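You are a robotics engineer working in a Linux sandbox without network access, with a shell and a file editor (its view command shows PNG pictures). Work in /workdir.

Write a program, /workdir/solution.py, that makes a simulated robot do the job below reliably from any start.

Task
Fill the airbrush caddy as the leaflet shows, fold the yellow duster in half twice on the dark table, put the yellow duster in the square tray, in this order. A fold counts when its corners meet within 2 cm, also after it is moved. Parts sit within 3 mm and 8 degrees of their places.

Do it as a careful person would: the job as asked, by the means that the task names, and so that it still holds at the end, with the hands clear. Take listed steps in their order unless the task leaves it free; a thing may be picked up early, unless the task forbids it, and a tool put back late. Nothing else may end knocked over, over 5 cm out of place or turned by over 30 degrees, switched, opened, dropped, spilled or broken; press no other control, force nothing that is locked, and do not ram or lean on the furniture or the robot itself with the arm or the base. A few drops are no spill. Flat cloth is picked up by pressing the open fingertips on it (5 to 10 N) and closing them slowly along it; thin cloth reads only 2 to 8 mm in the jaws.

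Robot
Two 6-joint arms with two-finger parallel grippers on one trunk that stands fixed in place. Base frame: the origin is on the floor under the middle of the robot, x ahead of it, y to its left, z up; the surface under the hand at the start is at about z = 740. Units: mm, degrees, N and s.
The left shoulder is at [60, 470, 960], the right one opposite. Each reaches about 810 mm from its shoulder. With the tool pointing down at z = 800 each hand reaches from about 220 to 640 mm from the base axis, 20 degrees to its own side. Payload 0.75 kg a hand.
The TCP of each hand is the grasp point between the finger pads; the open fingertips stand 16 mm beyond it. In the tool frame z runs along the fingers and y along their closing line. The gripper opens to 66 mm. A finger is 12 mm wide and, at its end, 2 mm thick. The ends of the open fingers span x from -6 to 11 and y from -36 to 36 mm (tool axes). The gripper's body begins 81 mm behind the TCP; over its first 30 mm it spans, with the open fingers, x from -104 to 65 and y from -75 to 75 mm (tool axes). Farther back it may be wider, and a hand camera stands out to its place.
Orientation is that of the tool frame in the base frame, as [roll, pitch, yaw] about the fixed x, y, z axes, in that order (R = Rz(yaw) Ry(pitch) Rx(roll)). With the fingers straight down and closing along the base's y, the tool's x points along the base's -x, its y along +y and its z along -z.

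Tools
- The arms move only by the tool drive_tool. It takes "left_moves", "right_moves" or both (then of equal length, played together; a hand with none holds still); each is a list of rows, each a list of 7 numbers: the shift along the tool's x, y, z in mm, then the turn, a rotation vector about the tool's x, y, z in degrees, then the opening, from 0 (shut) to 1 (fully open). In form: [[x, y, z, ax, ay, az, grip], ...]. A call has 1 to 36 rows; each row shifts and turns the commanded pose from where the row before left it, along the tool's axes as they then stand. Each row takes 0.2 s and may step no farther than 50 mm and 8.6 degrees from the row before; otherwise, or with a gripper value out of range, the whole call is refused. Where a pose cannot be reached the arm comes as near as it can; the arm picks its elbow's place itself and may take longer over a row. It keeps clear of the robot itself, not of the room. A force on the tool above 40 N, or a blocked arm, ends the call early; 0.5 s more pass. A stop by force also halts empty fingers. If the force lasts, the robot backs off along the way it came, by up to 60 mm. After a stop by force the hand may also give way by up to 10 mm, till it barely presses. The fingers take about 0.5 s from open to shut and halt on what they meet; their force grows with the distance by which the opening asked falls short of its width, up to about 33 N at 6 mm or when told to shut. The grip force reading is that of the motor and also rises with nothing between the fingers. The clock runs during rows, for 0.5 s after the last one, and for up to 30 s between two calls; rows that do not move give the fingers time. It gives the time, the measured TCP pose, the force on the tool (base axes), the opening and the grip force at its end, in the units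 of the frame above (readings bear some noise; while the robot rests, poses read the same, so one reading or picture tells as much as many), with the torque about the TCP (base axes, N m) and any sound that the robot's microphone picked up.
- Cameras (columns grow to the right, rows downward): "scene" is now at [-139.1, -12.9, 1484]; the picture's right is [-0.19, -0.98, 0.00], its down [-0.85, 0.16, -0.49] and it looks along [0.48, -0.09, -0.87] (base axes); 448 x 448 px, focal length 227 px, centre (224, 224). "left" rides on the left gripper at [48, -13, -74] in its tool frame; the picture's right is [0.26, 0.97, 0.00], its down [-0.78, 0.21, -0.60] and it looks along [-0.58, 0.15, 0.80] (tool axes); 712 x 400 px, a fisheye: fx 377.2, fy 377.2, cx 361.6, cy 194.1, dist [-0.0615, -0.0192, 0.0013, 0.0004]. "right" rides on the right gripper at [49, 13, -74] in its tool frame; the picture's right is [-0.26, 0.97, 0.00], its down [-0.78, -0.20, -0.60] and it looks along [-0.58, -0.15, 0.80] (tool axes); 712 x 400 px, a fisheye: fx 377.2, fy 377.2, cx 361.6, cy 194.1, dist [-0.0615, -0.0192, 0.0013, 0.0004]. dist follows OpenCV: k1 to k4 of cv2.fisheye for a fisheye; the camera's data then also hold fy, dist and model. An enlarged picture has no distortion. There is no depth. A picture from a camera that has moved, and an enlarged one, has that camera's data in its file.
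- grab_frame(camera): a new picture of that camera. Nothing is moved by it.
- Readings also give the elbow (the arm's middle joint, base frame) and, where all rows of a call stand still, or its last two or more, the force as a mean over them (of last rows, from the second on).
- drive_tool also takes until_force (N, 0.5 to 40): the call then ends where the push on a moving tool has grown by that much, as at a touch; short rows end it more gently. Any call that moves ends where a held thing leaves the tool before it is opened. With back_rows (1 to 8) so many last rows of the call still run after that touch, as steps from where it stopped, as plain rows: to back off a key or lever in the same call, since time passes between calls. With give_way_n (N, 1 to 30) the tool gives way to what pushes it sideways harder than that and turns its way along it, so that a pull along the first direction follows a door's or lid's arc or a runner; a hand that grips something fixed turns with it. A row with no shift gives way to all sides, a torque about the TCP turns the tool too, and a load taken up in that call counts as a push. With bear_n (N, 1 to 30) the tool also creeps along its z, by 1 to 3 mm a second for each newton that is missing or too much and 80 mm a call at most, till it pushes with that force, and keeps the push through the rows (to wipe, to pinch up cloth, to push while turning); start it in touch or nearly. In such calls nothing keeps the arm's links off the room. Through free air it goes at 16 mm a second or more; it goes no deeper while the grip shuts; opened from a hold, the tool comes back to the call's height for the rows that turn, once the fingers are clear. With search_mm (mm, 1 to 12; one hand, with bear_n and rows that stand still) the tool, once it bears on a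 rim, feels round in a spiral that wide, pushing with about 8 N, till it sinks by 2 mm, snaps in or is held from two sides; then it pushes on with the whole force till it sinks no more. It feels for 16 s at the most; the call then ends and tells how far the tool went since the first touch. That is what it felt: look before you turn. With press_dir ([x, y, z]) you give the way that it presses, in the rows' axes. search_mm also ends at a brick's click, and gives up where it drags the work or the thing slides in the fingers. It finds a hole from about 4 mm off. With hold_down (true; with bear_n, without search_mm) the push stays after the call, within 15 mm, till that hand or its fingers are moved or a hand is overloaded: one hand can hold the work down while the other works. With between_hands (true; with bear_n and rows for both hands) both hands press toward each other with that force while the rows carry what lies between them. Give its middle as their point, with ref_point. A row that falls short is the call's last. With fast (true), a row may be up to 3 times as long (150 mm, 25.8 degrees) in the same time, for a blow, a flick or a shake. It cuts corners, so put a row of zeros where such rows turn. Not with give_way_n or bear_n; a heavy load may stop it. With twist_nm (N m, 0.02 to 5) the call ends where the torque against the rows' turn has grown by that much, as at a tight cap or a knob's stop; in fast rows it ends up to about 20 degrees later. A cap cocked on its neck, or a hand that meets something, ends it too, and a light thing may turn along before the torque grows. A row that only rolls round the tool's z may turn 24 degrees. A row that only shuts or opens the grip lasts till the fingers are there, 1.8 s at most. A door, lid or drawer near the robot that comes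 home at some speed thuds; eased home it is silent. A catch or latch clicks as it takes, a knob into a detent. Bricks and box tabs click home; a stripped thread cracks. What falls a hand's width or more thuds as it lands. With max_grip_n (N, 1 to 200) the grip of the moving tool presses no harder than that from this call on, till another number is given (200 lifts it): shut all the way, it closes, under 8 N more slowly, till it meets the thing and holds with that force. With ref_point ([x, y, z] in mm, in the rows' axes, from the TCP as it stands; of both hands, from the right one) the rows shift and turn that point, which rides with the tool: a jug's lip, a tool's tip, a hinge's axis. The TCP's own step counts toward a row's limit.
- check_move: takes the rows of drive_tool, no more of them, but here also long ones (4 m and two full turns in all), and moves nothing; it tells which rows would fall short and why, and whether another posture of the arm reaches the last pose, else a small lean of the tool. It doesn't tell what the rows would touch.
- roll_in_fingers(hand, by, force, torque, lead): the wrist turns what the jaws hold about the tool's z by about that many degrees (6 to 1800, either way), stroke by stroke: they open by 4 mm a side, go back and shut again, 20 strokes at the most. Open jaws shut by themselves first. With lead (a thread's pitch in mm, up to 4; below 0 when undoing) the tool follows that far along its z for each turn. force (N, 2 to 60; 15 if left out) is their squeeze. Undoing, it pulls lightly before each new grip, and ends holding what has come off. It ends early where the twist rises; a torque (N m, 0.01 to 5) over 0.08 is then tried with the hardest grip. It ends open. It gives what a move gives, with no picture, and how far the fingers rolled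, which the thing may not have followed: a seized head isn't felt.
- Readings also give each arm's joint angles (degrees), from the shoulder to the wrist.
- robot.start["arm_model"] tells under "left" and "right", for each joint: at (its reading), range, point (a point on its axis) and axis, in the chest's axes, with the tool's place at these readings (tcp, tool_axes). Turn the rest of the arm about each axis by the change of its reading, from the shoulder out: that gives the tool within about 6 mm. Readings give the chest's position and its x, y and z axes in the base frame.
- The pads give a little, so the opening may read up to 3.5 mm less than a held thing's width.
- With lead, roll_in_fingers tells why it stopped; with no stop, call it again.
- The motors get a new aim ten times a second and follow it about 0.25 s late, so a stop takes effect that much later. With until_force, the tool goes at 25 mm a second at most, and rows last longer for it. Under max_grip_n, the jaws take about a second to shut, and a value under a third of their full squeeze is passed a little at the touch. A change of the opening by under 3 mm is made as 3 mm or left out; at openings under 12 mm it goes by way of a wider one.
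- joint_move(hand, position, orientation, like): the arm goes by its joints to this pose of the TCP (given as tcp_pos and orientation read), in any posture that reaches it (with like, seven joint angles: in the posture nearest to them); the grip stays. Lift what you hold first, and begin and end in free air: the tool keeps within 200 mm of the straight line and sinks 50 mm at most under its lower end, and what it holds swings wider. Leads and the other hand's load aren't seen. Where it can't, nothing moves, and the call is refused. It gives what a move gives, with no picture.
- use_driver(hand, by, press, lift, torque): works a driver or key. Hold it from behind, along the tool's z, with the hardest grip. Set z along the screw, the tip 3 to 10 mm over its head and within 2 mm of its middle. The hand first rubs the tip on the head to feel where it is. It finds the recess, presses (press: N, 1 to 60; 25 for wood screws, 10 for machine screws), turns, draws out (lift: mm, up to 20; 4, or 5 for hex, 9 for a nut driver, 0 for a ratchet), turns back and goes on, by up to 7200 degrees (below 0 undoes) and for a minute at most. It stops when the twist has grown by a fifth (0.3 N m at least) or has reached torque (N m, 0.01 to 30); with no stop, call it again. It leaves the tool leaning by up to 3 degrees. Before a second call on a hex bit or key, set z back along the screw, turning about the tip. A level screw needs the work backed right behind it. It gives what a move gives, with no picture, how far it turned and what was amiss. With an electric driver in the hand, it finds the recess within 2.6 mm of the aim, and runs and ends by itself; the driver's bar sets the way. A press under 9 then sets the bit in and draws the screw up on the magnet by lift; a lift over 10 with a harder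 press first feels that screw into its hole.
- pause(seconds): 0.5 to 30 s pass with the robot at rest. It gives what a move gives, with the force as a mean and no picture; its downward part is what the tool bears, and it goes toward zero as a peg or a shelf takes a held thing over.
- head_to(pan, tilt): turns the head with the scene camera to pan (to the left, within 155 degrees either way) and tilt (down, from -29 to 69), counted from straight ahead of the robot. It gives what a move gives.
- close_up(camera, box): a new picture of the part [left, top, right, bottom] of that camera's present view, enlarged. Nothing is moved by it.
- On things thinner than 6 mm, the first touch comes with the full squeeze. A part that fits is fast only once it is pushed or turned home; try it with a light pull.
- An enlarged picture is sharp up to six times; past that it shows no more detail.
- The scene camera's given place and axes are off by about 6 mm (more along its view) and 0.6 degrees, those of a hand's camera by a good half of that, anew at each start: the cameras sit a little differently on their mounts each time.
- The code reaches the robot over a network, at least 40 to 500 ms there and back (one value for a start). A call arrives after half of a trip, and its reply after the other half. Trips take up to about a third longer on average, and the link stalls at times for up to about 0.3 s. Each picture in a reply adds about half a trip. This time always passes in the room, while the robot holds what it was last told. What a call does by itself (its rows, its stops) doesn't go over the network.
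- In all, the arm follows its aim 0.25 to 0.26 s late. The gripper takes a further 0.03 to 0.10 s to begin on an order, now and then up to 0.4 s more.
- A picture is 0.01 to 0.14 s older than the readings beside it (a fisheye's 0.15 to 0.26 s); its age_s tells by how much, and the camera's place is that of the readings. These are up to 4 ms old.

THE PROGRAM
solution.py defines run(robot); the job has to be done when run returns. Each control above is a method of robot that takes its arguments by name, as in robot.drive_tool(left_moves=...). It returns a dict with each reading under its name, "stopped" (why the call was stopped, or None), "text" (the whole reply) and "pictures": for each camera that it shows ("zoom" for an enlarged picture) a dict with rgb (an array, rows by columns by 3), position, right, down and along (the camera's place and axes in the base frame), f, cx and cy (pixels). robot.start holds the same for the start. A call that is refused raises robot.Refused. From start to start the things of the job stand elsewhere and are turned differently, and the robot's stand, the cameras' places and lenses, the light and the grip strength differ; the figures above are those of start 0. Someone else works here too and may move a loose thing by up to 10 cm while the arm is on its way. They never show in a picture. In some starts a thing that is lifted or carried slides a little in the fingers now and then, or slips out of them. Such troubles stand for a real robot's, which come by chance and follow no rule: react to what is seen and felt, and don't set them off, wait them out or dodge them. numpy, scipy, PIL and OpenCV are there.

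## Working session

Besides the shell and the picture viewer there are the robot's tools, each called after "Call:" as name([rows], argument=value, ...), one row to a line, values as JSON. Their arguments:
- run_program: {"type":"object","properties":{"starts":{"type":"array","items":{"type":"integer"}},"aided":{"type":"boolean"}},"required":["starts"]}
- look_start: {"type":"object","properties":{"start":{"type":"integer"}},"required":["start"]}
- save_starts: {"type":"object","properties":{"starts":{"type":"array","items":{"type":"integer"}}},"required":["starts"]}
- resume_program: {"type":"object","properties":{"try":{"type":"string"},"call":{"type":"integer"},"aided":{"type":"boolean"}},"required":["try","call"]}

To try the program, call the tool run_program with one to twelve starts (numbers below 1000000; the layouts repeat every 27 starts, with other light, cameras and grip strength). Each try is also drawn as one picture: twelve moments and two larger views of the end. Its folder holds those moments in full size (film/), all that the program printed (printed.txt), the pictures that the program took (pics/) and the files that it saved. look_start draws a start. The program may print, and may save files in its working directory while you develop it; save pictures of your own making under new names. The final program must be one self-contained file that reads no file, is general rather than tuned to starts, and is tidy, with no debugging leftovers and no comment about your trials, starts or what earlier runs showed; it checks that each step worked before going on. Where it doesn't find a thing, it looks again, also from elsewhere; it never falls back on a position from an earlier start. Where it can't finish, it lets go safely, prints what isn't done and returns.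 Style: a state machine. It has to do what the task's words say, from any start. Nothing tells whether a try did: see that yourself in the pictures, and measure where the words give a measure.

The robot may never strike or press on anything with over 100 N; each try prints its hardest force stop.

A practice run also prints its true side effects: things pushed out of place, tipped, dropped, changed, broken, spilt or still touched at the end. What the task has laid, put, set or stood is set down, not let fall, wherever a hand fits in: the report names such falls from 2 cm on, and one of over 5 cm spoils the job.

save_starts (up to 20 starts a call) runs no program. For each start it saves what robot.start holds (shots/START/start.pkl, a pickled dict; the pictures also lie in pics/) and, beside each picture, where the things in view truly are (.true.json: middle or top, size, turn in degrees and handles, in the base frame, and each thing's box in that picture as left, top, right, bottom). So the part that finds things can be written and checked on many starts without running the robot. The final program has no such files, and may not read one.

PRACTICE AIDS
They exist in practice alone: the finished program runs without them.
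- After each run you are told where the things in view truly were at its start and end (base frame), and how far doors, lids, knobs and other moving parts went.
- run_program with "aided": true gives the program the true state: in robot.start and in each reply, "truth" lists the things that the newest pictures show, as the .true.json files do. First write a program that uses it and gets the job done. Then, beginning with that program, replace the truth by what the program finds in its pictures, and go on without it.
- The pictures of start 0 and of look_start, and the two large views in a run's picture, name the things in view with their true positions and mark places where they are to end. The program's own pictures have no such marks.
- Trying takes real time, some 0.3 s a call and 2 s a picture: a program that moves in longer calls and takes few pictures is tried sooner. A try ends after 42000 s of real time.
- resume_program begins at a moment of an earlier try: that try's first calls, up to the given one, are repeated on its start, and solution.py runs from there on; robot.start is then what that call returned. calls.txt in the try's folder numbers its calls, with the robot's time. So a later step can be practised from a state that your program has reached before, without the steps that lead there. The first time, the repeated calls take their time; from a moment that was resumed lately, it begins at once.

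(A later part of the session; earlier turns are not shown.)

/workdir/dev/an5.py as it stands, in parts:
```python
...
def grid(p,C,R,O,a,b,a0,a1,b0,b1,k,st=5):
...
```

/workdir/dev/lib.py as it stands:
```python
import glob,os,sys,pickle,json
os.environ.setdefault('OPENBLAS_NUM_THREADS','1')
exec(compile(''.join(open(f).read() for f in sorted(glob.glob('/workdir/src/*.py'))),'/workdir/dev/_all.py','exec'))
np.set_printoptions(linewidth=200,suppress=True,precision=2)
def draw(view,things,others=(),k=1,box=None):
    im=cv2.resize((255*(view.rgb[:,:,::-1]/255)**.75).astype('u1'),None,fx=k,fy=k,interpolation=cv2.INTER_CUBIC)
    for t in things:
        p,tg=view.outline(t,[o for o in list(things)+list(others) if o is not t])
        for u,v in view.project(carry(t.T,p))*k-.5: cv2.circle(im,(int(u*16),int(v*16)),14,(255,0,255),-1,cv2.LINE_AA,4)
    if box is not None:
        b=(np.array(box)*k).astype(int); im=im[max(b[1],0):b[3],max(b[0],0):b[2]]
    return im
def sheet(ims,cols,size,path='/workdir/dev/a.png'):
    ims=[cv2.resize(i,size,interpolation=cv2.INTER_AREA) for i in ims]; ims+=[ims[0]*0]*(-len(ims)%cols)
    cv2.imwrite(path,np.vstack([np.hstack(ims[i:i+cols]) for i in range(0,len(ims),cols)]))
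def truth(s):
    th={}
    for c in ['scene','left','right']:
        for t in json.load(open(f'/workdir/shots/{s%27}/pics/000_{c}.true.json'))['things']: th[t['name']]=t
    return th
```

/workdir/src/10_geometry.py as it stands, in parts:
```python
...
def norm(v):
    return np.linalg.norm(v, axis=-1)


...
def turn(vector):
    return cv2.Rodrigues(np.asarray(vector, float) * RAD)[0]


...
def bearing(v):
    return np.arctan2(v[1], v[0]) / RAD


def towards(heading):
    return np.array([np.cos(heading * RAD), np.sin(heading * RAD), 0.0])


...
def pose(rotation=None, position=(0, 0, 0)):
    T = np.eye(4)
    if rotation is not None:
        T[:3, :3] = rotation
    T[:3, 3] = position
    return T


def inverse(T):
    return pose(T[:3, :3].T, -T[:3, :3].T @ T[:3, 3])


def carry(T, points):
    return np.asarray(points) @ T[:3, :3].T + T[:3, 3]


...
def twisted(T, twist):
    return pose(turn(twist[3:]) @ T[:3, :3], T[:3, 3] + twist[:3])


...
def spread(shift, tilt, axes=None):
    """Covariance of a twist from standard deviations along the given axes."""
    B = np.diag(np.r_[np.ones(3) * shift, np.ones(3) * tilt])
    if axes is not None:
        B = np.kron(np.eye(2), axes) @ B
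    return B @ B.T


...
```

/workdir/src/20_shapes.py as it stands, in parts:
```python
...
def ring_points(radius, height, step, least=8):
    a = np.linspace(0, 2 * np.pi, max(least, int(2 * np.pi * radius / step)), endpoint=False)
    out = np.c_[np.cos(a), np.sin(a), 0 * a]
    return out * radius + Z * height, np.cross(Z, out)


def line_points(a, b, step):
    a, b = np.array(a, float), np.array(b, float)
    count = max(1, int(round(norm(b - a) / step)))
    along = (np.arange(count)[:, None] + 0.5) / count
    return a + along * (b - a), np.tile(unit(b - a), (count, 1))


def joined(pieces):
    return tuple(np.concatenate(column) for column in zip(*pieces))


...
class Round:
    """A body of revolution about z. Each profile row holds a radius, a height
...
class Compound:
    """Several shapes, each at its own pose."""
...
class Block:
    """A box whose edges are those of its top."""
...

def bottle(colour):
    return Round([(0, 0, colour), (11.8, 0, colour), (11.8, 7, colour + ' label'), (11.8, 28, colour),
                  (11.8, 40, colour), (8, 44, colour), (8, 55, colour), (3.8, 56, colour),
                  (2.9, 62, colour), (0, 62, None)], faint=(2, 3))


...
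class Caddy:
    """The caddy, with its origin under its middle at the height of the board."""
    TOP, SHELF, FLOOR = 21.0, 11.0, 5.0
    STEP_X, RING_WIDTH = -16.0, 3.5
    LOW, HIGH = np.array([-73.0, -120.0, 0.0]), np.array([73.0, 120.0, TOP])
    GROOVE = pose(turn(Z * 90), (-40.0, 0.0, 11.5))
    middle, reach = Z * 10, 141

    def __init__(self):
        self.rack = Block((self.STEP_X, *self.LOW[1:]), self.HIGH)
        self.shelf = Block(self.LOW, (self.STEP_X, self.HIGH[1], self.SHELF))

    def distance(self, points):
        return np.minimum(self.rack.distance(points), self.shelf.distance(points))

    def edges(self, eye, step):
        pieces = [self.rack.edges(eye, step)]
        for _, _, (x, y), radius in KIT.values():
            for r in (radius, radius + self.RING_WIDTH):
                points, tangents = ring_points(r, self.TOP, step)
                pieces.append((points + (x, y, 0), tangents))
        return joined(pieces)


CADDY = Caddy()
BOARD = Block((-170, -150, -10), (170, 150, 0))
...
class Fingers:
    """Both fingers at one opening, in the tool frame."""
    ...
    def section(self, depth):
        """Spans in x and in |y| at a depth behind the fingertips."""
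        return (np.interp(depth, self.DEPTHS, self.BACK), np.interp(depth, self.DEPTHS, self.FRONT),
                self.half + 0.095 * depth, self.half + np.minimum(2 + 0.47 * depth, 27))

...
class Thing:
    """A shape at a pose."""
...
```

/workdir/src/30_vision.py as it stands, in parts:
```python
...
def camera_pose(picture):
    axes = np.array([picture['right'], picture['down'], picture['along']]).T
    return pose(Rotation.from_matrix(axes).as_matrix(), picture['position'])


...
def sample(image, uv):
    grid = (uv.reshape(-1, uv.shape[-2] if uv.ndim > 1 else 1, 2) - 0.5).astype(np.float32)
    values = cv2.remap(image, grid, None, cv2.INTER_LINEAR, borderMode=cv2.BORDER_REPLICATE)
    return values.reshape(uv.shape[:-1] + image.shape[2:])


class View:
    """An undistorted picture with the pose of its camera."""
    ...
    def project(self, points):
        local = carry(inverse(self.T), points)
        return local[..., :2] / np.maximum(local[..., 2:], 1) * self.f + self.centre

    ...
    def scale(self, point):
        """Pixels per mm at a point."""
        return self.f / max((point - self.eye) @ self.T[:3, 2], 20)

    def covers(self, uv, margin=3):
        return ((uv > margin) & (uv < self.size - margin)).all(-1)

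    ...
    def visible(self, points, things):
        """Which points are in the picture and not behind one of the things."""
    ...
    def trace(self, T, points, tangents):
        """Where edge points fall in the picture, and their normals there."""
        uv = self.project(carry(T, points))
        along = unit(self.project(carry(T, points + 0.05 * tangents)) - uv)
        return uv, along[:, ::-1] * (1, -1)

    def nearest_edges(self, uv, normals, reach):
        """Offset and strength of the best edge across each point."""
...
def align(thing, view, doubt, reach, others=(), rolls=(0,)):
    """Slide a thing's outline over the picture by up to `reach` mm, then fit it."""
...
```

```bash
cd /workdir && cat > dev/prof2.py <<'E'
from lib import *
from scipy.optimize import least_squares
V=pickle.load(open('/workdir/dev/partviews.pkl','rb'))
def mk(rows,faint=()): return Round([(0,0,'a')]+[(r,z,'a') for r,z in rows]+[(0,rows[-1][1],None)],faint)
M={
'paint':(['green paint bottle','red paint bottle','blue paint bottle'],[11.8,40,8,44,54,3.9,56,2.8],lambda p:mk([(p[0],0),(p[0],p[1]),(p[2],p[3]),(p[2],p[4]),(p[5],p[6]),(p[7],62)])),
'cleaner':(['cleaner bottle'],[15,47.5,8,51,60,3.9,62,2.8],lambda p:mk([(p[0],0),(p[0],p[1]),(p[2],p[3]),(p[2],p[4]),(p[5],p[6]),(p[7],68)])),
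'large':(['large colour cup'],[13,25,2.9,27,2],lambda p:mk([(p[0],0),(p[0],p[1]),(p[2],p[3]),(p[4],30)])),
'small':(['small colour cup'],[8.5,22,2.9,24,2],lambda p:mk([(p[0],0),(p[0],p[1]),(p[2],p[3]),(p[4],27)])),
'trap':(['moisture trap'],[10.3,26,38,4.8,10.3],lambda p:mk([(p[0],0),(p[4],p[1]),(p[4],p[2]),(p[3],p[2]),(p[3],45)])),
'coupler':(['brass hose coupler'],[6.9,17,6.5,2.9],lambda p:mk([(p[0],0),(p[0],p[1]),(p[0],29),(p[2],30),(p[3],30)],(3,))),
'pot':(['nozzle pot'],[9.4,18,27,8.5],lambda p:mk([(p[0],0),(p[0],p[1]),(p[0],p[2]),(p[3],28)])),
'oil':(['needle oil bottle'],[8.3,22,32,3.9,35,2.8],lambda p:mk([(p[0],0),(p[0],p[1]),(p[0],p[2]),(p[3],p[4]),(p[5],42)])),
}
def rows(shape,eye):
    # fixed-size sampling so that it is differentiable
    P=[];Tn=[];a=np.linspace(0,2*np.pi,60,endpoint=False); o=np.c_[np.cos(a),np.sin(a),0*a]
    for i in shape.rims: P.append(o*shape.r[i]+Z*shape.z[i]); Tn.append(np.cross(Z,o))
    for r0,z0,r1,z1 in zip(shape.r,shape.z,shape.r[1:],shape.z[1:]):
        if abs(r0-r1)<.6 and r0>0:
            for s in(1,-1):
                out=towards(bearing(eye)+s*np.arccos(r0/np.hypot(*eye[:2]))/RAD); t=np.linspace(.05,.95,20)[:,None]
                P.append(out*(r0+(r1-r0)*t)+Z*(z0+(z1-z0)*t)); Tn.append(np.tile(Z,(20,1)))
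    return np.concatenate(P),np.concatenate(Tn)
ims=[]
for k,(names,p0,fn) in M.items():
    p0=np.array(p0,float);vs=[];Ts=[]
    for n in names:
        p,C,R,t=V[n]; v=View(p['rgb'],p['f'],(p['cx'],p['cy']),pose(R,C)); th=Thing(n,fn(p0),pose(None,[*t['centre'][:2],t['foot_top_z'][0]]))
        vs.append(v); Ts.append(align(th,v,spread([8,8,2],[.3,.3,1]),12).T)
    x=np.r_[p0,np.zeros(5*len(vs))]
    def TT(x,i): return twisted(Ts[i],np.r_[x[len(p0)+5*i:][:5],0])
    for reach in(8,6,4,3,2,2):
        obs=[]
        for i,v in enumerate(vs):
            T=TT(x,i); sh=fn(x); P,Tn=rows(sh,carry(inverse(T),v.eye)); ok=v.visible(carry(T,P),[Thing('',sh,T)])
            uv,nn=v.trace(T,P,Tn); off,st=v.nearest_edges(uv,nn,reach); obs.append((uv+off[:,None]*nn,nn,ok*st/np.hypot(st,.03)))
        def res(x):
            out=[(x[:len(p0)]-p0)/3]
            for i,(v,(q,nn,w)) in enumerate(zip(vs,obs)):
                T=TT(x,i); P,_=rows(fn(x),carry(inverse(T),v.eye)); out+=[((v.project(carry(T,P))-q)*nn).sum(1)*w,x[len(p0)+5*i:][:5]/[8,8,8,.3,.3]]
            return np.concatenate(out)
        r=least_squares(res,x,loss='cauchy',f_scale=reach/3); x=r.x
    print(k,x[:len(p0)],'dz',[round(TT(x,i)[2,3]-V[n][3]['foot_top_z'][0],1) for i,n in enumerate(names)],'tilt',x[len(p0)+3:][:2],np.median(abs(r.fun[abs(r.fun)>0])).round(2))
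    th=Thing('',fn(x),TT(x,0));v=vs[0]; c=v.project(th.middle); w=v.scale(th.middle)*th.shape.reach*.95
    ims.append(draw(v,[th],k=2,box=[*(c-w),*(c+w)]))
sheet(ims,4,(400,400))
E
cd dev && python prof2.py
cat > g1.py <<'E'
from lib import *
V=pickle.load(open('/workdir/dev/partviews.pkl','rb'))
ims=[]
for i,(p,C,R) in enumerate(V['pnp']):
    print(i,C-(552,340,750),R[:,2])
E
python g1.py
```

```text
paint [12.19 40.38  8.35 43.68 53.76  4.02 55.9   3.05] dz [np.float64(1.2), np.float64(-3.9), np.float64(2.3)] tilt [-0.28  0.63] 0.27
0 [-115.71  141.85  171.77] [ 0.49 -0.76 -0.43]
1 [-114.08  136.92  162.26] [ 0.45 -0.79 -0.42]
2 [-82.93 101.89 202.8 ] [ 0.49 -0.56 -0.67]
3 [-74.83  97.93 186.06] [ 0.51 -0.59 -0.63]
4 [-46.38 -38.52 204.7 ] [ 0.47  0.16 -0.87]
5 [-44.35 -40.82 198.06] [ 0.47  0.12 -0.87]
6 [-66.99 147.95 211.39] [ 0.39 -0.52 -0.76]
7 [-74.88 155.38 227.78] [ 0.42 -0.53 -0.74]
8 [-61.33 105.42 206.4 ] [ 0.38 -0.55 -0.74]
9 [-71.4  131.62 197.66] [ 0.3  -0.61 -0.73]
10 [-33.04 -36.44 217.31] [ 0.4   0.14 -0.91]
11 [-32.44 -32.42 209.34] [ 0.39  0.1  -0.92]
12 [-109.83  118.67  224.52] [ 0.56 -0.39 -0.73]
13 [-100.74  119.63  257.  ] [ 0.52 -0.4  -0.75]
14 [-61.47 148.62 211.61] [ 0.36 -0.65 -0.67]
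15 [-48.63 154.85 195.03] [ 0.34 -0.61 -0.71]
16 [-23.4   37.59 199.32] [ 0.28 -0.47 -0.83]
17 [-18.55  34.9  189.8 ] [ 0.23 -0.52 -0.83]
18 [-59.68  -5.26 228.04] [ 0.48 -0.12 -0.87]
19 [-60.18 -12.52 228.45] [ 0.47 -0.09 -0.88]
20 [-160.6    82.72  192.68] [ 0.76 -0.28 -0.58]
21 [-156.03   80.67  201.77] [ 0.72 -0.33 -0.62]
22 [-89.45  74.67 216.31] [ 0.49 -0.53 -0.69]
23 [-86.51  69.26 202.56] [ 0.51 -0.57 -0.64]
24 [-83.03  33.05 208.92] [ 0.58 -0.21 -0.79]
25 [-69.44  29.97 216.49] [ 0.53 -0.18 -0.83]
26 [ -95.7  -108.12  190.31] [ 0.64  0.36 -0.67]
27 [ -85.92 -117.57  190.98] [ 0.66  0.37 -0.66]Traceback (most recent call last):
  File "/workdir/dev/prof2.py", line 43, in <module>
    r=least_squares(res,x,loss='cauchy',f_scale=reach/3); x=r.x
    return func(*args, **kwargs)
    result = trf(vector_fun.fun, vector_fun.jac, x0, f0, J0, lb, ub, ftol, xtol,
                 gtol, max_nfev, x_scale, loss_function, tr_solver,
                 tr_options.copy(), verbose, callback=callback_wrapped)
    return trf_no_bounds(
        fun, jac, x0, f0, J0, ftol, xtol, gtol, max_nfev, x_scale,
        loss_function, tr_solver, tr_options, verbose, callback=callback)
    f_new = fun(x_new)
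    self._update_fun()
    ~~~~~~~~~~~~~~~~^^
    self.f = self.fun_wrapped(xp_copy(self.x))
             ~~~~~~~~~~~~~~~~^^^^^^^^^^^^^^^^^
    return np.atleast_1d(self.fun(x))
                         ~~~~~~~~^^^
    return self.f(x, *self.args, **self.kwargs)
           ~~~~~~^^^^^^^^^^^^^^^^^^^^^^^^^^^^^^
  File "/workdir/dev/prof2.py", line 41, in res
    T=TT(x,i); P,_=rows(fn(x),carry(inverse(T),v.eye)); out+=[((v.project(carry(T,P))-q)*nn).sum(1)*w,x[len(p0)+5*i:][:5]/[8,8,8,.3,.3]]
                                                                ~~~~~~~~~~~~~~~~~~~~~^~
ValueError: operands could not be broadcast together with shapes (480,2) (440,2) 
```

```bash
cd /workdir/dev && sed -i 's/if abs(r0-r1)<.6 and r0>0:/if r0==r1 and r0>0 or z0==0 and r0>0:/' prof2.py && python prof2.py
cat > g1.py <<'E'
from lib import *
from an5 import grid
V=pickle.load(open('/workdir/dev/partviews.pkl','rb'))
ims=[]
for i in(4,20,26):
    p,C,R=V['pnp'][i]
    v=View(p['rgb'],p['f'],(p['cx'],p['cy']),pose(R,C))
    ims.append(draw(v,[],k=1))
cv2.imwrite('/workdir/dev/b.png',np.hstack(ims))
E
cd /workdir && PYTHONPATH=dev python dev/g1.py
```

```text
paint [12.19 40.38  8.35 43.68 53.76  4.02 55.9   3.05] dz [np.float64(1.2), np.float64(-3.9), np.float64(2.3)] tilt [-0.28  0.63] 0.27
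cleaner [15.35 46.5   8.35 49.48 59.8   4.06 61.88  3.09] dz [np.float64(0.3)] tilt [ 0.   -0.15] 0.14
large [13.46 25.32  3.07 27.55  2.09] dz [np.float64(-2.9)] tilt [-0.12  0.36] 0.15
small [ 8.88 22.29  3.05 24.39  2.11] dz [np.float64(-5.9)] tilt [-0.04  0.27] 0.15
trap [10.91 25.48 37.76  5.07 10.71] dz [np.float64(-1.0)] tilt [-0.38 -0.07] 0.23
coupler [ 7.18 15.58  6.7   2.88] dz [np.float64(-0.6)] tilt [-0.12  0.08] 0.34
pot [ 9.66 17.61 26.81  8.7 ] dz [np.float64(-3.6)] tilt [ 0.19 -0.33] 0.15
oil [ 8.91 22.42 33.19  4.33 35.53  3.31] dz [np.float64(-10.1)] tilt [-0.25 -0.03] 0.25Traceback (most recent call last):
  File "/workdir/dev/g1.py", line 1, in <module>
    from lib import *
  File "/workdir/dev/lib.py", line 3, in <module>
    exec(compile(''.join(open(f).read() for f in sorted(glob.glob('/workdir/src/*.py'))),'/workdir/dev/_all.py','exec'))
    ~~~~^^^^^^^^^^^^^^^^^^^^^^^^^^^^^^^^^^^^^^^^^^^^^^^^^^^^^^^^^^^^^^^^^^^^^^^^^^^^^^^^^^^^^^^^^^^^^^^^^^^^^^^^^^^^^^^^
  File "/workdir/dev/_all.py", line 9, in <module>
    for u,v in view.project(carry(t.T,p))*k-.5: cv2.circle(im,(int(u*16),int(v*16)),14,(255,0,255),-1,cv2.LINE_AA,4)
    ^^
ModuleNotFoundError: No module named 'cv2'
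```

View /workdir/dev/b.png

```text
The path /workdir/dev/b.png does not exist. Please provide a valid path.
```

```bash
cd /workdir/dev && python - <<'E'
s=open('prof2.py').read()
import re
s=s.replace("def mk(rows,faint=()): return Round([(0,0,'a')]+","def mk(rows,faint=()): return Round([(0,rows[0][1],'a')]+")
for a,r in(('[11.8,40',12),('[15,47.5',15),('[13,25',13),('[8.5,22',8.5),('[10.3,26',10.5),('[6.9,17',7),('[9.4,18',9.5),('[8.3,22',8.5)):
    i=s.index(a); j=s.index('\n',i); line=s[i:j]
    line='[1'+line[line.index(','):].replace('(p[0],0)','(R_,p[0]_)').replace('(p[0],','(R_,').replace('p[0]_','p[0]').replace('R_',str(r)).replace('(p[4],p[1]),(p[4],p[2])','(10.5,p[1]),(10.5,p[2])')
    s=s[:i]+line+s[j:]
s=s.replace("or z0==0 and r0>0","")
open('prof3.py','w').write(s)
E
python prof3.py; sed -i 's/from an5 import grid//' g1.py; python g1.py
```

```text
paint [ 1.06 40.74  8.22 43.98 53.9   3.95 56.    3.01] dz [np.float64(3.7), np.float64(-1.6), np.float64(4.8)] tilt [-0.12  0.38] 0.26
cleaner [ 1.44 46.97  8.16 49.88 59.98  3.97 62.02  3.02] dz [np.float64(3.8)] tilt [-0.14  0.66] 0.14
large [ 1.14 25.5   2.97 27.63  2.02] dz [np.float64(3.0)] tilt [ 0.   -0.32] 0.14
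small [ 1.33 22.52  2.92 24.51  2.02] dz [np.float64(1.6)] tilt [-0.03 -0.13] 0.14
trap [ 1.16 26.1  37.97  4.98 10.3 ] dz [np.float64(2.6)] tilt [-0.13  0.06] 0.26
coupler [ 0.92 16.01  6.54  2.81] dz [np.float64(3.8)] tilt [-0.11  0.07] 0.34
pot [ 0.46 17.78 26.83  8.56] dz [np.float64(-0.9)] tilt [ 0.18 -0.42] 0.16
oil [ 2.31 23.46 33.65  4.12 35.86  3.17] dz [np.float64(-1.5)] tilt [ 0.02 -0.06] 0.28
```

View /workdir/dev/b.png

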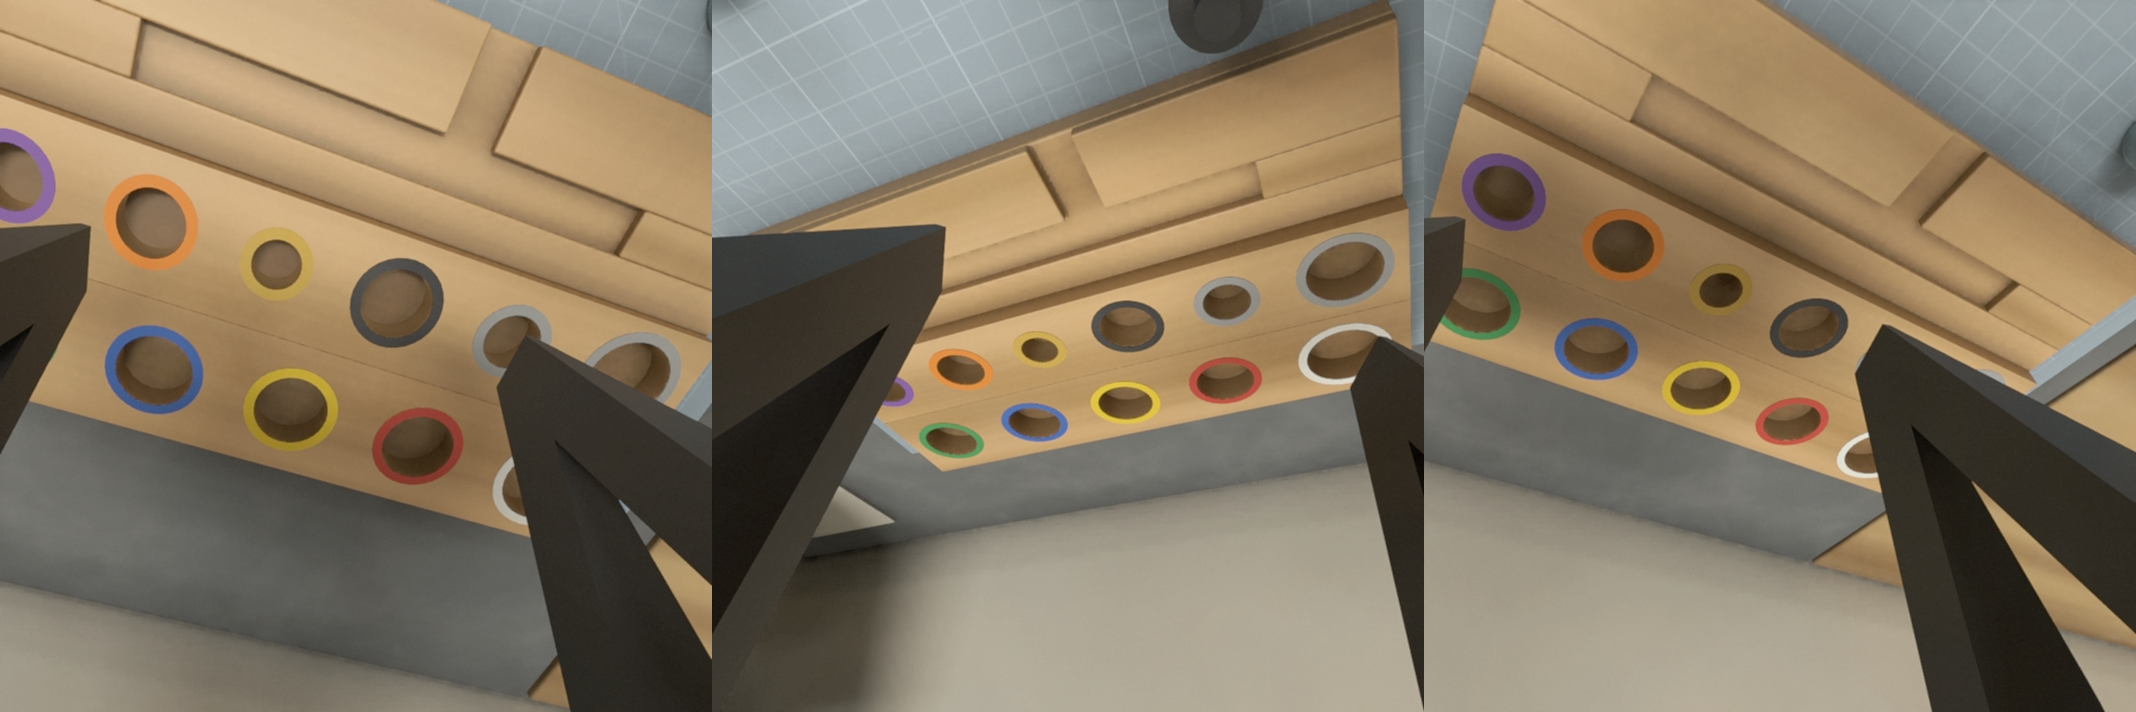

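```bash
cd /workdir/dev && cat > g2.py <<'E'
from lib import *
V=pickle.load(open('/workdir/dev/partviews.pkl','rb'))
vs=[View(p['rgb'],p['f'],(p['cx'],p['cy']),pose(R,C-(552,340,750))) for p,C,R in V['pnp']]
def sweep(fn,A,Zs):
    S=np.zeros((len(Zs),len(A)))
    for i,z in enumerate(Zs):
        P1=np.array([fn(a-.15,z) for a in A]);P2=np.array([fn(a+.15,z) for a in A]); tot=0;cnt=0
        for v in vs:
            u1,u2=v.project(P1),v.project(P2); a,b=sample(v.sharp,u1),sample(v.sharp,u2); ok=v.covers(u1)&(a[...,0]>4.0)
            g=norm(a-b); tot=tot+(g/(g+.03)*ok).sum(1); cnt=cnt+ok.sum(1)
        S[i]=tot/np.maximum(cnt,50)
    return S
def peaks(name,S,A,Zs,n=8):
    from scipy.ndimage import maximum_filter
    m=(S==maximum_filter(S,7)); I=np.argwhere(m); I=sorted(I,key=lambda i:-S[tuple(i)])[:n]
    print(name,sorted([(round(float(A[j]),1),round(float(Zs[i]),1),round(float(S[i,j]),2)) for i,j in I]))
Zs=np.arange(-1,23,.4)
A=np.arange(-80,-5,.25)
for y0,y1 in((-70,0),(30,70),(85,110)):
    y=np.linspace(y0,y1,15); peaks(f'x-lines y{y0}',sweep(lambda a,z:np.c_[0*y+a,y,0*y+z],A,Zs),A,Zs)
A=np.arange(60,90,.25); y=np.linspace(-100,100,15);peaks('back',sweep(lambda a,z:np.c_[0*y+a,y,0*y+z],A,Zs),A,Zs,3)
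A=np.arange(-128,128,.3)
for x0,x1 in((-65,-50),(-42,-35),(0,60)):
    x=np.linspace(x0,x1,10); peaks(f'y-lines x{x0}',sweep(lambda a,z:np.c_[x,0*x+a,0*x+z],A,Zs),A,Zs)
a_=np.linspace(-1,1,14)
for n in('large colour cup','moisture trap','red paint bottle','cleaner bottle','brass hose coupler'):
    _,_,(x,y),r=KIT[n]; A=np.arange(r-1.5,r+1.5,.15); Zs=np.arange(0,18,.3)
    peaks(n,sweep(lambda a,z:np.c_[x+a*np.cos(a_-.5),y+a*np.sin(a_-.5),0*a_+z],A,Zs),A,Zs,2)
E
python g2.py
```

```text
x-lines y-70 [(-72.5, 9.0, 0.7), (-72.2, 2.2, 0.64), (-72.2, 10.6, 0.7), (-72.2, 13.4, 0.73), (-44.5, 12.6, 0.77), (-29.5, 11.8, 0.79), (-16.8, 13.4, 0.78), (-16.0, 20.2, 0.84)]
x-lines y30 [(-80.0, 0.2, 0.42), (-76.0, 21.8, 0.39), (-72.2, 10.6, 0.79), (-72.0, 13.0, 0.81), (-44.5, 12.6, 0.79), (-29.5, 12.2, 0.83), (-16.8, 13.8, 0.83), (-16.2, 21.0, 0.85)]
x-lines y85 [(-72.2, 1.8, 0.68), (-72.2, 10.2, 0.78), (-72.0, 13.4, 0.83), (-44.0, 13.0, 0.79), (-29.5, 13.0, 0.81), (-29.0, 9.0, 0.63), (-16.8, 13.8, 0.83), (-16.2, 21.0, 0.85)]
back [(60.2, 22.6, 0.44), (62.2, 21.8, 0.43), (73.8, 21.0, 0.76)]
y-lines x-65 [(-125.3, 10.2, 0.55), (-118.7, 14.2, 0.6), (-116.6, 15.8, 0.6), (10.6, 12.6, 0.81), (11.5, 9.0, 0.69), (25.9, 13.0, 0.74), (120.1, 13.0, 0.84), (120.7, 21.0, 0.55)]
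y-lines x-42 [(-119.9, 13.0, 0.64), (-77.6, 8.2, 0.67), (-76.7, 12.6, 0.76), (-76.1, 9.8, 0.71), (76.3, 10.2, 0.62), (76.9, 13.0, 0.68), (120.1, 13.0, 0.83), (121.0, 21.0, 0.57)]
y-lines x0 [(-119.6, 21.0, 0.69), (-109.4, 21.0, 0.58), (-62.9, 21.0, 0.47), (-16.7, 20.6, 0.51), (8.2, 20.2, 0.49), (120.1, 20.6, 0.78), (121.0, 7.8, 0.47), (127.0, 9.4, 0.47)]
large colour cup [(13.5, 9.3, 0.6), (14.7, 17.7, 0.63)]
moisture trap [(10.9, 9.3, 0.61), (12.3, 17.7, 0.61)]
red paint bottle [(12.2, 9.6, 0.67), (13.7, 17.7, 0.61)]
cleaner bottle [(15.1, 9.6, 0.62), (16.9, 17.7, 0.62)]
brass hose coupler [(7.2, 9.9, 0.57), (8.5, 17.7, 0.66)]
```

```bash
cd /workdir && cat > dev/g3.py <<'E'
import pickle,numpy as np,cv2
exec(open('dev/an5.py').read().split("if __name__")[0])
p,C,R,t=V['airbrush']; print(t,C)
b=grid(p,C,R,np.array(t['centre'])+[12.5,0,0.5],np.array([0,-1,0]),np.array([1,0,0]),-90,90,-40,22,10)
cv2.imwrite('dev/a.png',b)
E
python dev/g3.py
```

```text
{'name': 'airbrush', 'centre': [317.0, 330.0, 756.0], 'size': [150.0, 38.0, 13.0], 'yaw': -90.0, 'tilt': 0, 'foot_top_z': [750.0, 763.0]} [192.9313674  302.23851612 945.70972983]
```

View /workdir/dev/a.png

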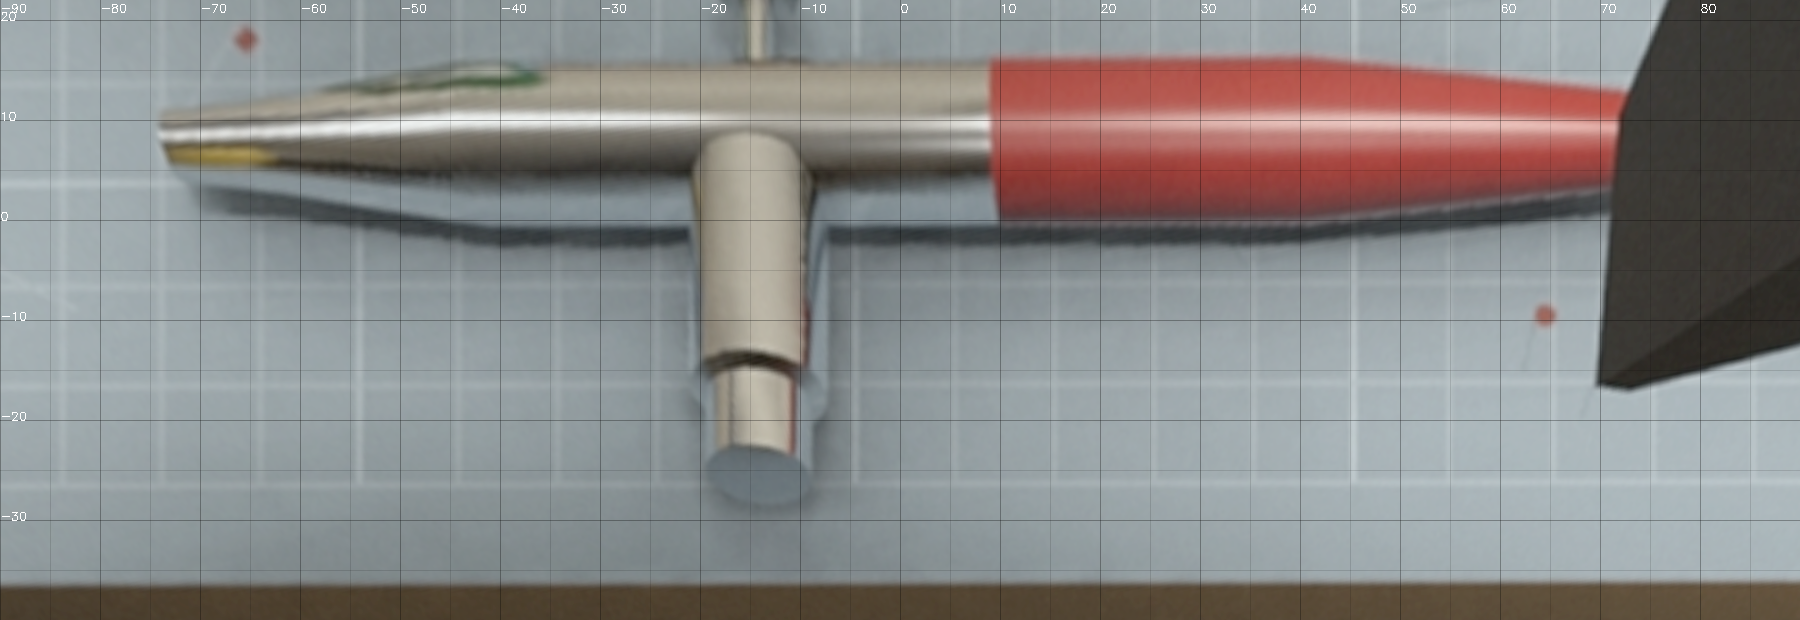

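```bash
cd /workdir && df -h . | tail -1 && python - <<'E'
s=open('src/20_shapes.py').read()
a=s.index("def bottle(colour):"); b=s.index("CADDY = Caddy()")
new='''def standing(radius, foot, *rows, faint=()):
    """A round part with a chamfered foot, given from the chamfer upwards."""
    return Round([(0, 0, foot), (radius - 1.1, 0, foot), (radius, 1.1, foot), *rows, (0, rows[-1][1], None)],
                 faint=(1, *(3 + i for i in faint)))


def bottle(colour, radius=12, shoulder=41):
    return standing(radius, colour, (radius, 7, colour + ' label'), (radius, 28, colour), (radius, shoulder, colour),
                    (8.2, shoulder + 3, colour), (8.2, shoulder + 13, colour), (4, shoulder + 15, colour),
                    (3, shoulder + 21, colour), faint=(0, 1))


def cup(radius, height):
    return standing(radius, 'mirror', (radius, height - 4.5, 'steel'), (3, height - 2.5, 'mirror'),
                    (2, height, 'steel'))


# The airbrush lies along its x axis, nose first; its air valve points along y.
BARREL = Round([(0, -75, 'red'), (3.6, -75, 'red'), (6.45, -39.5, 'red'), (6.45, -8, 'mirror'),
                (6.35, 44, 'mirror'), (2.3, 75, 'mirror'), (0, 75, None)], faint=(2, 4))
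VALVE = Round([(0, 3, 'mirror'), (6.35, 3, 'mirror'), (6.35, 24, 'mirror'), (5.1, 24, 'mirror'),
               (5.1, 32, 'mirror'), (0, 32, None)], faint=(1, 3))
BARREL_AXIS, VALVE_AXIS = pose(turn(Y * 90)), pose(turn(-X * 90), X * 17)
AIRBRUSH = Compound([(BARREL, BARREL_AXIS), (VALVE, VALVE_AXIS)], (0, 0, 0), 76)

# The round parts in the leaflet's order: shape, ring colour, and the place and
# radius of the hole on the caddy (x away from its front, y to the left).
KIT = {
    'moisture trap': (standing(10.5, 'teal', (10.5, 26, 'black'), (10.5, 38, 'black'), (5, 38, 'black'),
                               (5, 45, 'black'), faint=(2,)),
                      'black', (4, 15.2), 10.9),
    'small colour cup': (cup(8.5, 27), 'grey', (4, 55.2), 8.95),
    'large colour cup': (cup(13, 30), 'grey', (4, 98.2), 13.45),
    'needle oil bottle': (standing(8.45, 'purple', (8.45, 4, 'purple label'), (8.45, 16, 'purple'),
                                   (8.45, 23, 'purple'), (8.2, 33.5, 'purple'), (4, 36, 'purple'),
                                   (3, 42, 'purple'), faint=(0, 1, 2)),
                          'purple', (4, -101.8), 8.9),
    'nozzle pot': (standing(9.5, 'orange', (9.5, 18, 'orange'), (9.5, 27, 'orange'), (8.6, 28, 'orange'),
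                            faint=(0, 2)),
                   'orange', (4, -61.8), 9.9),
    'brass hose coupler': (standing(7, 'brass', (7, 16, 'brass'), (7, 29, 'brass'), (6.5, 30, 'brass'),
                                    (2.8, 30, 'bore'), faint=(1,)),
                           'brass', (4, -23.8), 7.45),
    'cleaner bottle': (bottle('white', 15, 47), 'white', (49.8, 94.2), 15.55),
    'green paint bottle': (bottle('green'), 'green', (49.8, -97.8), 12.3),
    'blue paint bottle': (bottle('blue'), 'blue', (49.8, -50.8), 12.3),
    'yellow paint bottle': (bottle('yellow'), 'yellow', (49.8, -3.8), 12.3),
    'red paint bottle': (bottle('red'), 'red', (49.8, 43.2), 12.3),
}


class Caddy:
    """The caddy, with its origin under its middle at the height of the board."""
    TOP, SHELF, FLOOR, RING_WIDTH = 21.0, 13.0, 9.0, 3.5
    GROOVE = pose(turn(Z * 90), (-36.9, 1.0, FLOOR + 6.45))
    middle, reach = Z * 10, 141

    def __init__(self):
        self.rack = Block((-16.2, -120, 0), (73.8, 120, self.TOP))
        self.shelf = Block((-72.2, -120, 0), (-16.2, 120, self.SHELF))

    def distance(self, points):
        return np.minimum(self.rack.distance(points), self.shelf.distance(points))

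    def edges(self, eye, step):
        pieces = [self.rack.edges(eye, step)]
        for line in ([(-16.2, 120), (-72.2, 120), (-72.2, 25.9), (-44.3, 25.9), (-44.3, 76.7), (-29.5, 76.7),
                      (-29.5, -76.7), (-44.3, -76.7), (-44.3, 10.7), (-72.2, 10.7), (-72.2, -120), (-16.2, -120)],):
            pieces += [line_points((*a, self.SHELF), (*b, self.SHELF), 2 * step) for a, b in zip(line, line[1:])]
        for _, _, (x, y), radius in KIT.values():
            for r in (radius, radius + self.RING_WIDTH):
                points, tangents = ring_points(r, self.TOP, step)
                pieces.append((points + (x, y, 0), tangents))
        return joined(pieces)


'''
new=new.replace('''        for line in ([(-16.2, 120), (-72.2, 120), (-72.2, 25.9), (-44.3, 25.9), (-44.3, 76.7), (-29.5, 76.7),
                      (-29.5, -76.7), (-44.3, -76.7), (-44.3, 10.7), (-72.2, 10.7), (-72.2, -120), (-16.2, -120)],):
            pieces += [line_points((*a, self.SHELF), (*b, self.SHELF), 2 * step) for a, b in zip(line, line[1:])]
''','''        for a, b in zip(self.SHELF_EDGE, self.SHELF_EDGE[1:]):
            pieces.append(line_points((*a, self.SHELF), (*b, self.SHELF), 2 * step))
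''').replace("    middle, reach = Z * 10, 141\n","""    SHELF_EDGE = [(-16.2, 120), (-72.2, 120), (-72.2, 25.9), (-44.3, 25.9), (-44.3, 76.7), (-29.5, 76.7),
                  (-29.5, -76.7), (-44.3, -76.7), (-44.3, 10.7), (-72.2, 10.7), (-72.2, -120), (-16.2, -120)]
    middle, reach = Z * 10, 141
""")
open('src/20_shapes.py','w').write(s[:a]+new+s[b:])
E
cd dev && cat > fing.py <<'E'
from lib import *
def undist(p,f=700,size=(1000,800),c=(500,380)):
    u,v=np.meshgrid(np.arange(size[0])+.5,np.arange(size[1])+.5); x,y=(u-c[0])/f,(v-c[1])/f; r=np.hypot(x,y); th=np.arctan(r); thd=th*(1+np.polyval([*p['dist'][::-1],0],th*th))
    uv=np.dstack([p['cx']+p['f']*thd*x/r,p['cy']+p['fy']*thd*y/r])
    return cv2.remap(p['rgb'],(uv-.5).astype('f4'),None,cv2.INTER_CUBIC),f,c
def load(s,h):
    st=pickle.load(open(f'/workdir/shots/{s}/start.pkl','rb')); p=st['pictures'][h]
    T=pose(Rotation.from_euler('xyz',st[h+'_orientation'],degrees=True).as_matrix(),st[h+'_tcp_pos'])
    return View(*undist(p),inverse(T)@camera_pose(p)),st[h+'_opening']
if __name__=='__main__':
    ims=[]
    for s,h in((0,'left'),(0,'right'),(5,'left'),(9,'right')):
        v,g=load(s,h); print(v.T[:3].ravel(),g); im=(255*(v.rgb[:,:,::-1]/255)**.5).astype('u1'); F=Fingers(g)
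        for d in np.arange(0,50,2.):
            b,fr,i,o=F.section(d)
            for sd in(1,-1):
                for x,y,col in((b,i,(0,0,255)),(fr,i,(0,255,0)),(fr,o,(255,0,0))):
                    cv2.circle(im,tuple(int(a) for a in v.project(np.array([x,sd*y,16-d]))),2,col,-1)
        ims.append(im[150:])
    sheet(ims,2,(900,585))
    st=pickle.load(open(f'/workdir/shots/0/start.pkl','rb')); print([j['range'] for j in st['arm_model']['left']['joints']] if 'joints' in st['arm_model']['left'] else st['arm_model']['left'].keys())
E
python fing.py
```

```text
/dev/vda        252G  1.7G   80G   3% /
[  0.26  -0.78  -0.58  49.29   0.97   0.21   0.15 -13.05   0.    -0.6    0.8  -74.18] 65.9
[ -0.26  -0.78  -0.58  49.     0.97  -0.21  -0.15  12.95   0.    -0.6    0.8  -73.23] 65.9
[  0.26  -0.77  -0.58  49.03   0.97   0.21   0.15 -13.31   0.    -0.6    0.8  -73.93] 65.9
[ -0.26  -0.78  -0.58  48.3    0.97  -0.21  -0.15  12.7    0.    -0.6    0.8  -73.21] 66.0
dict_keys(['at', 'range', 'point', 'axis', 'slides', 'tcp', 'tool_axes'])
```

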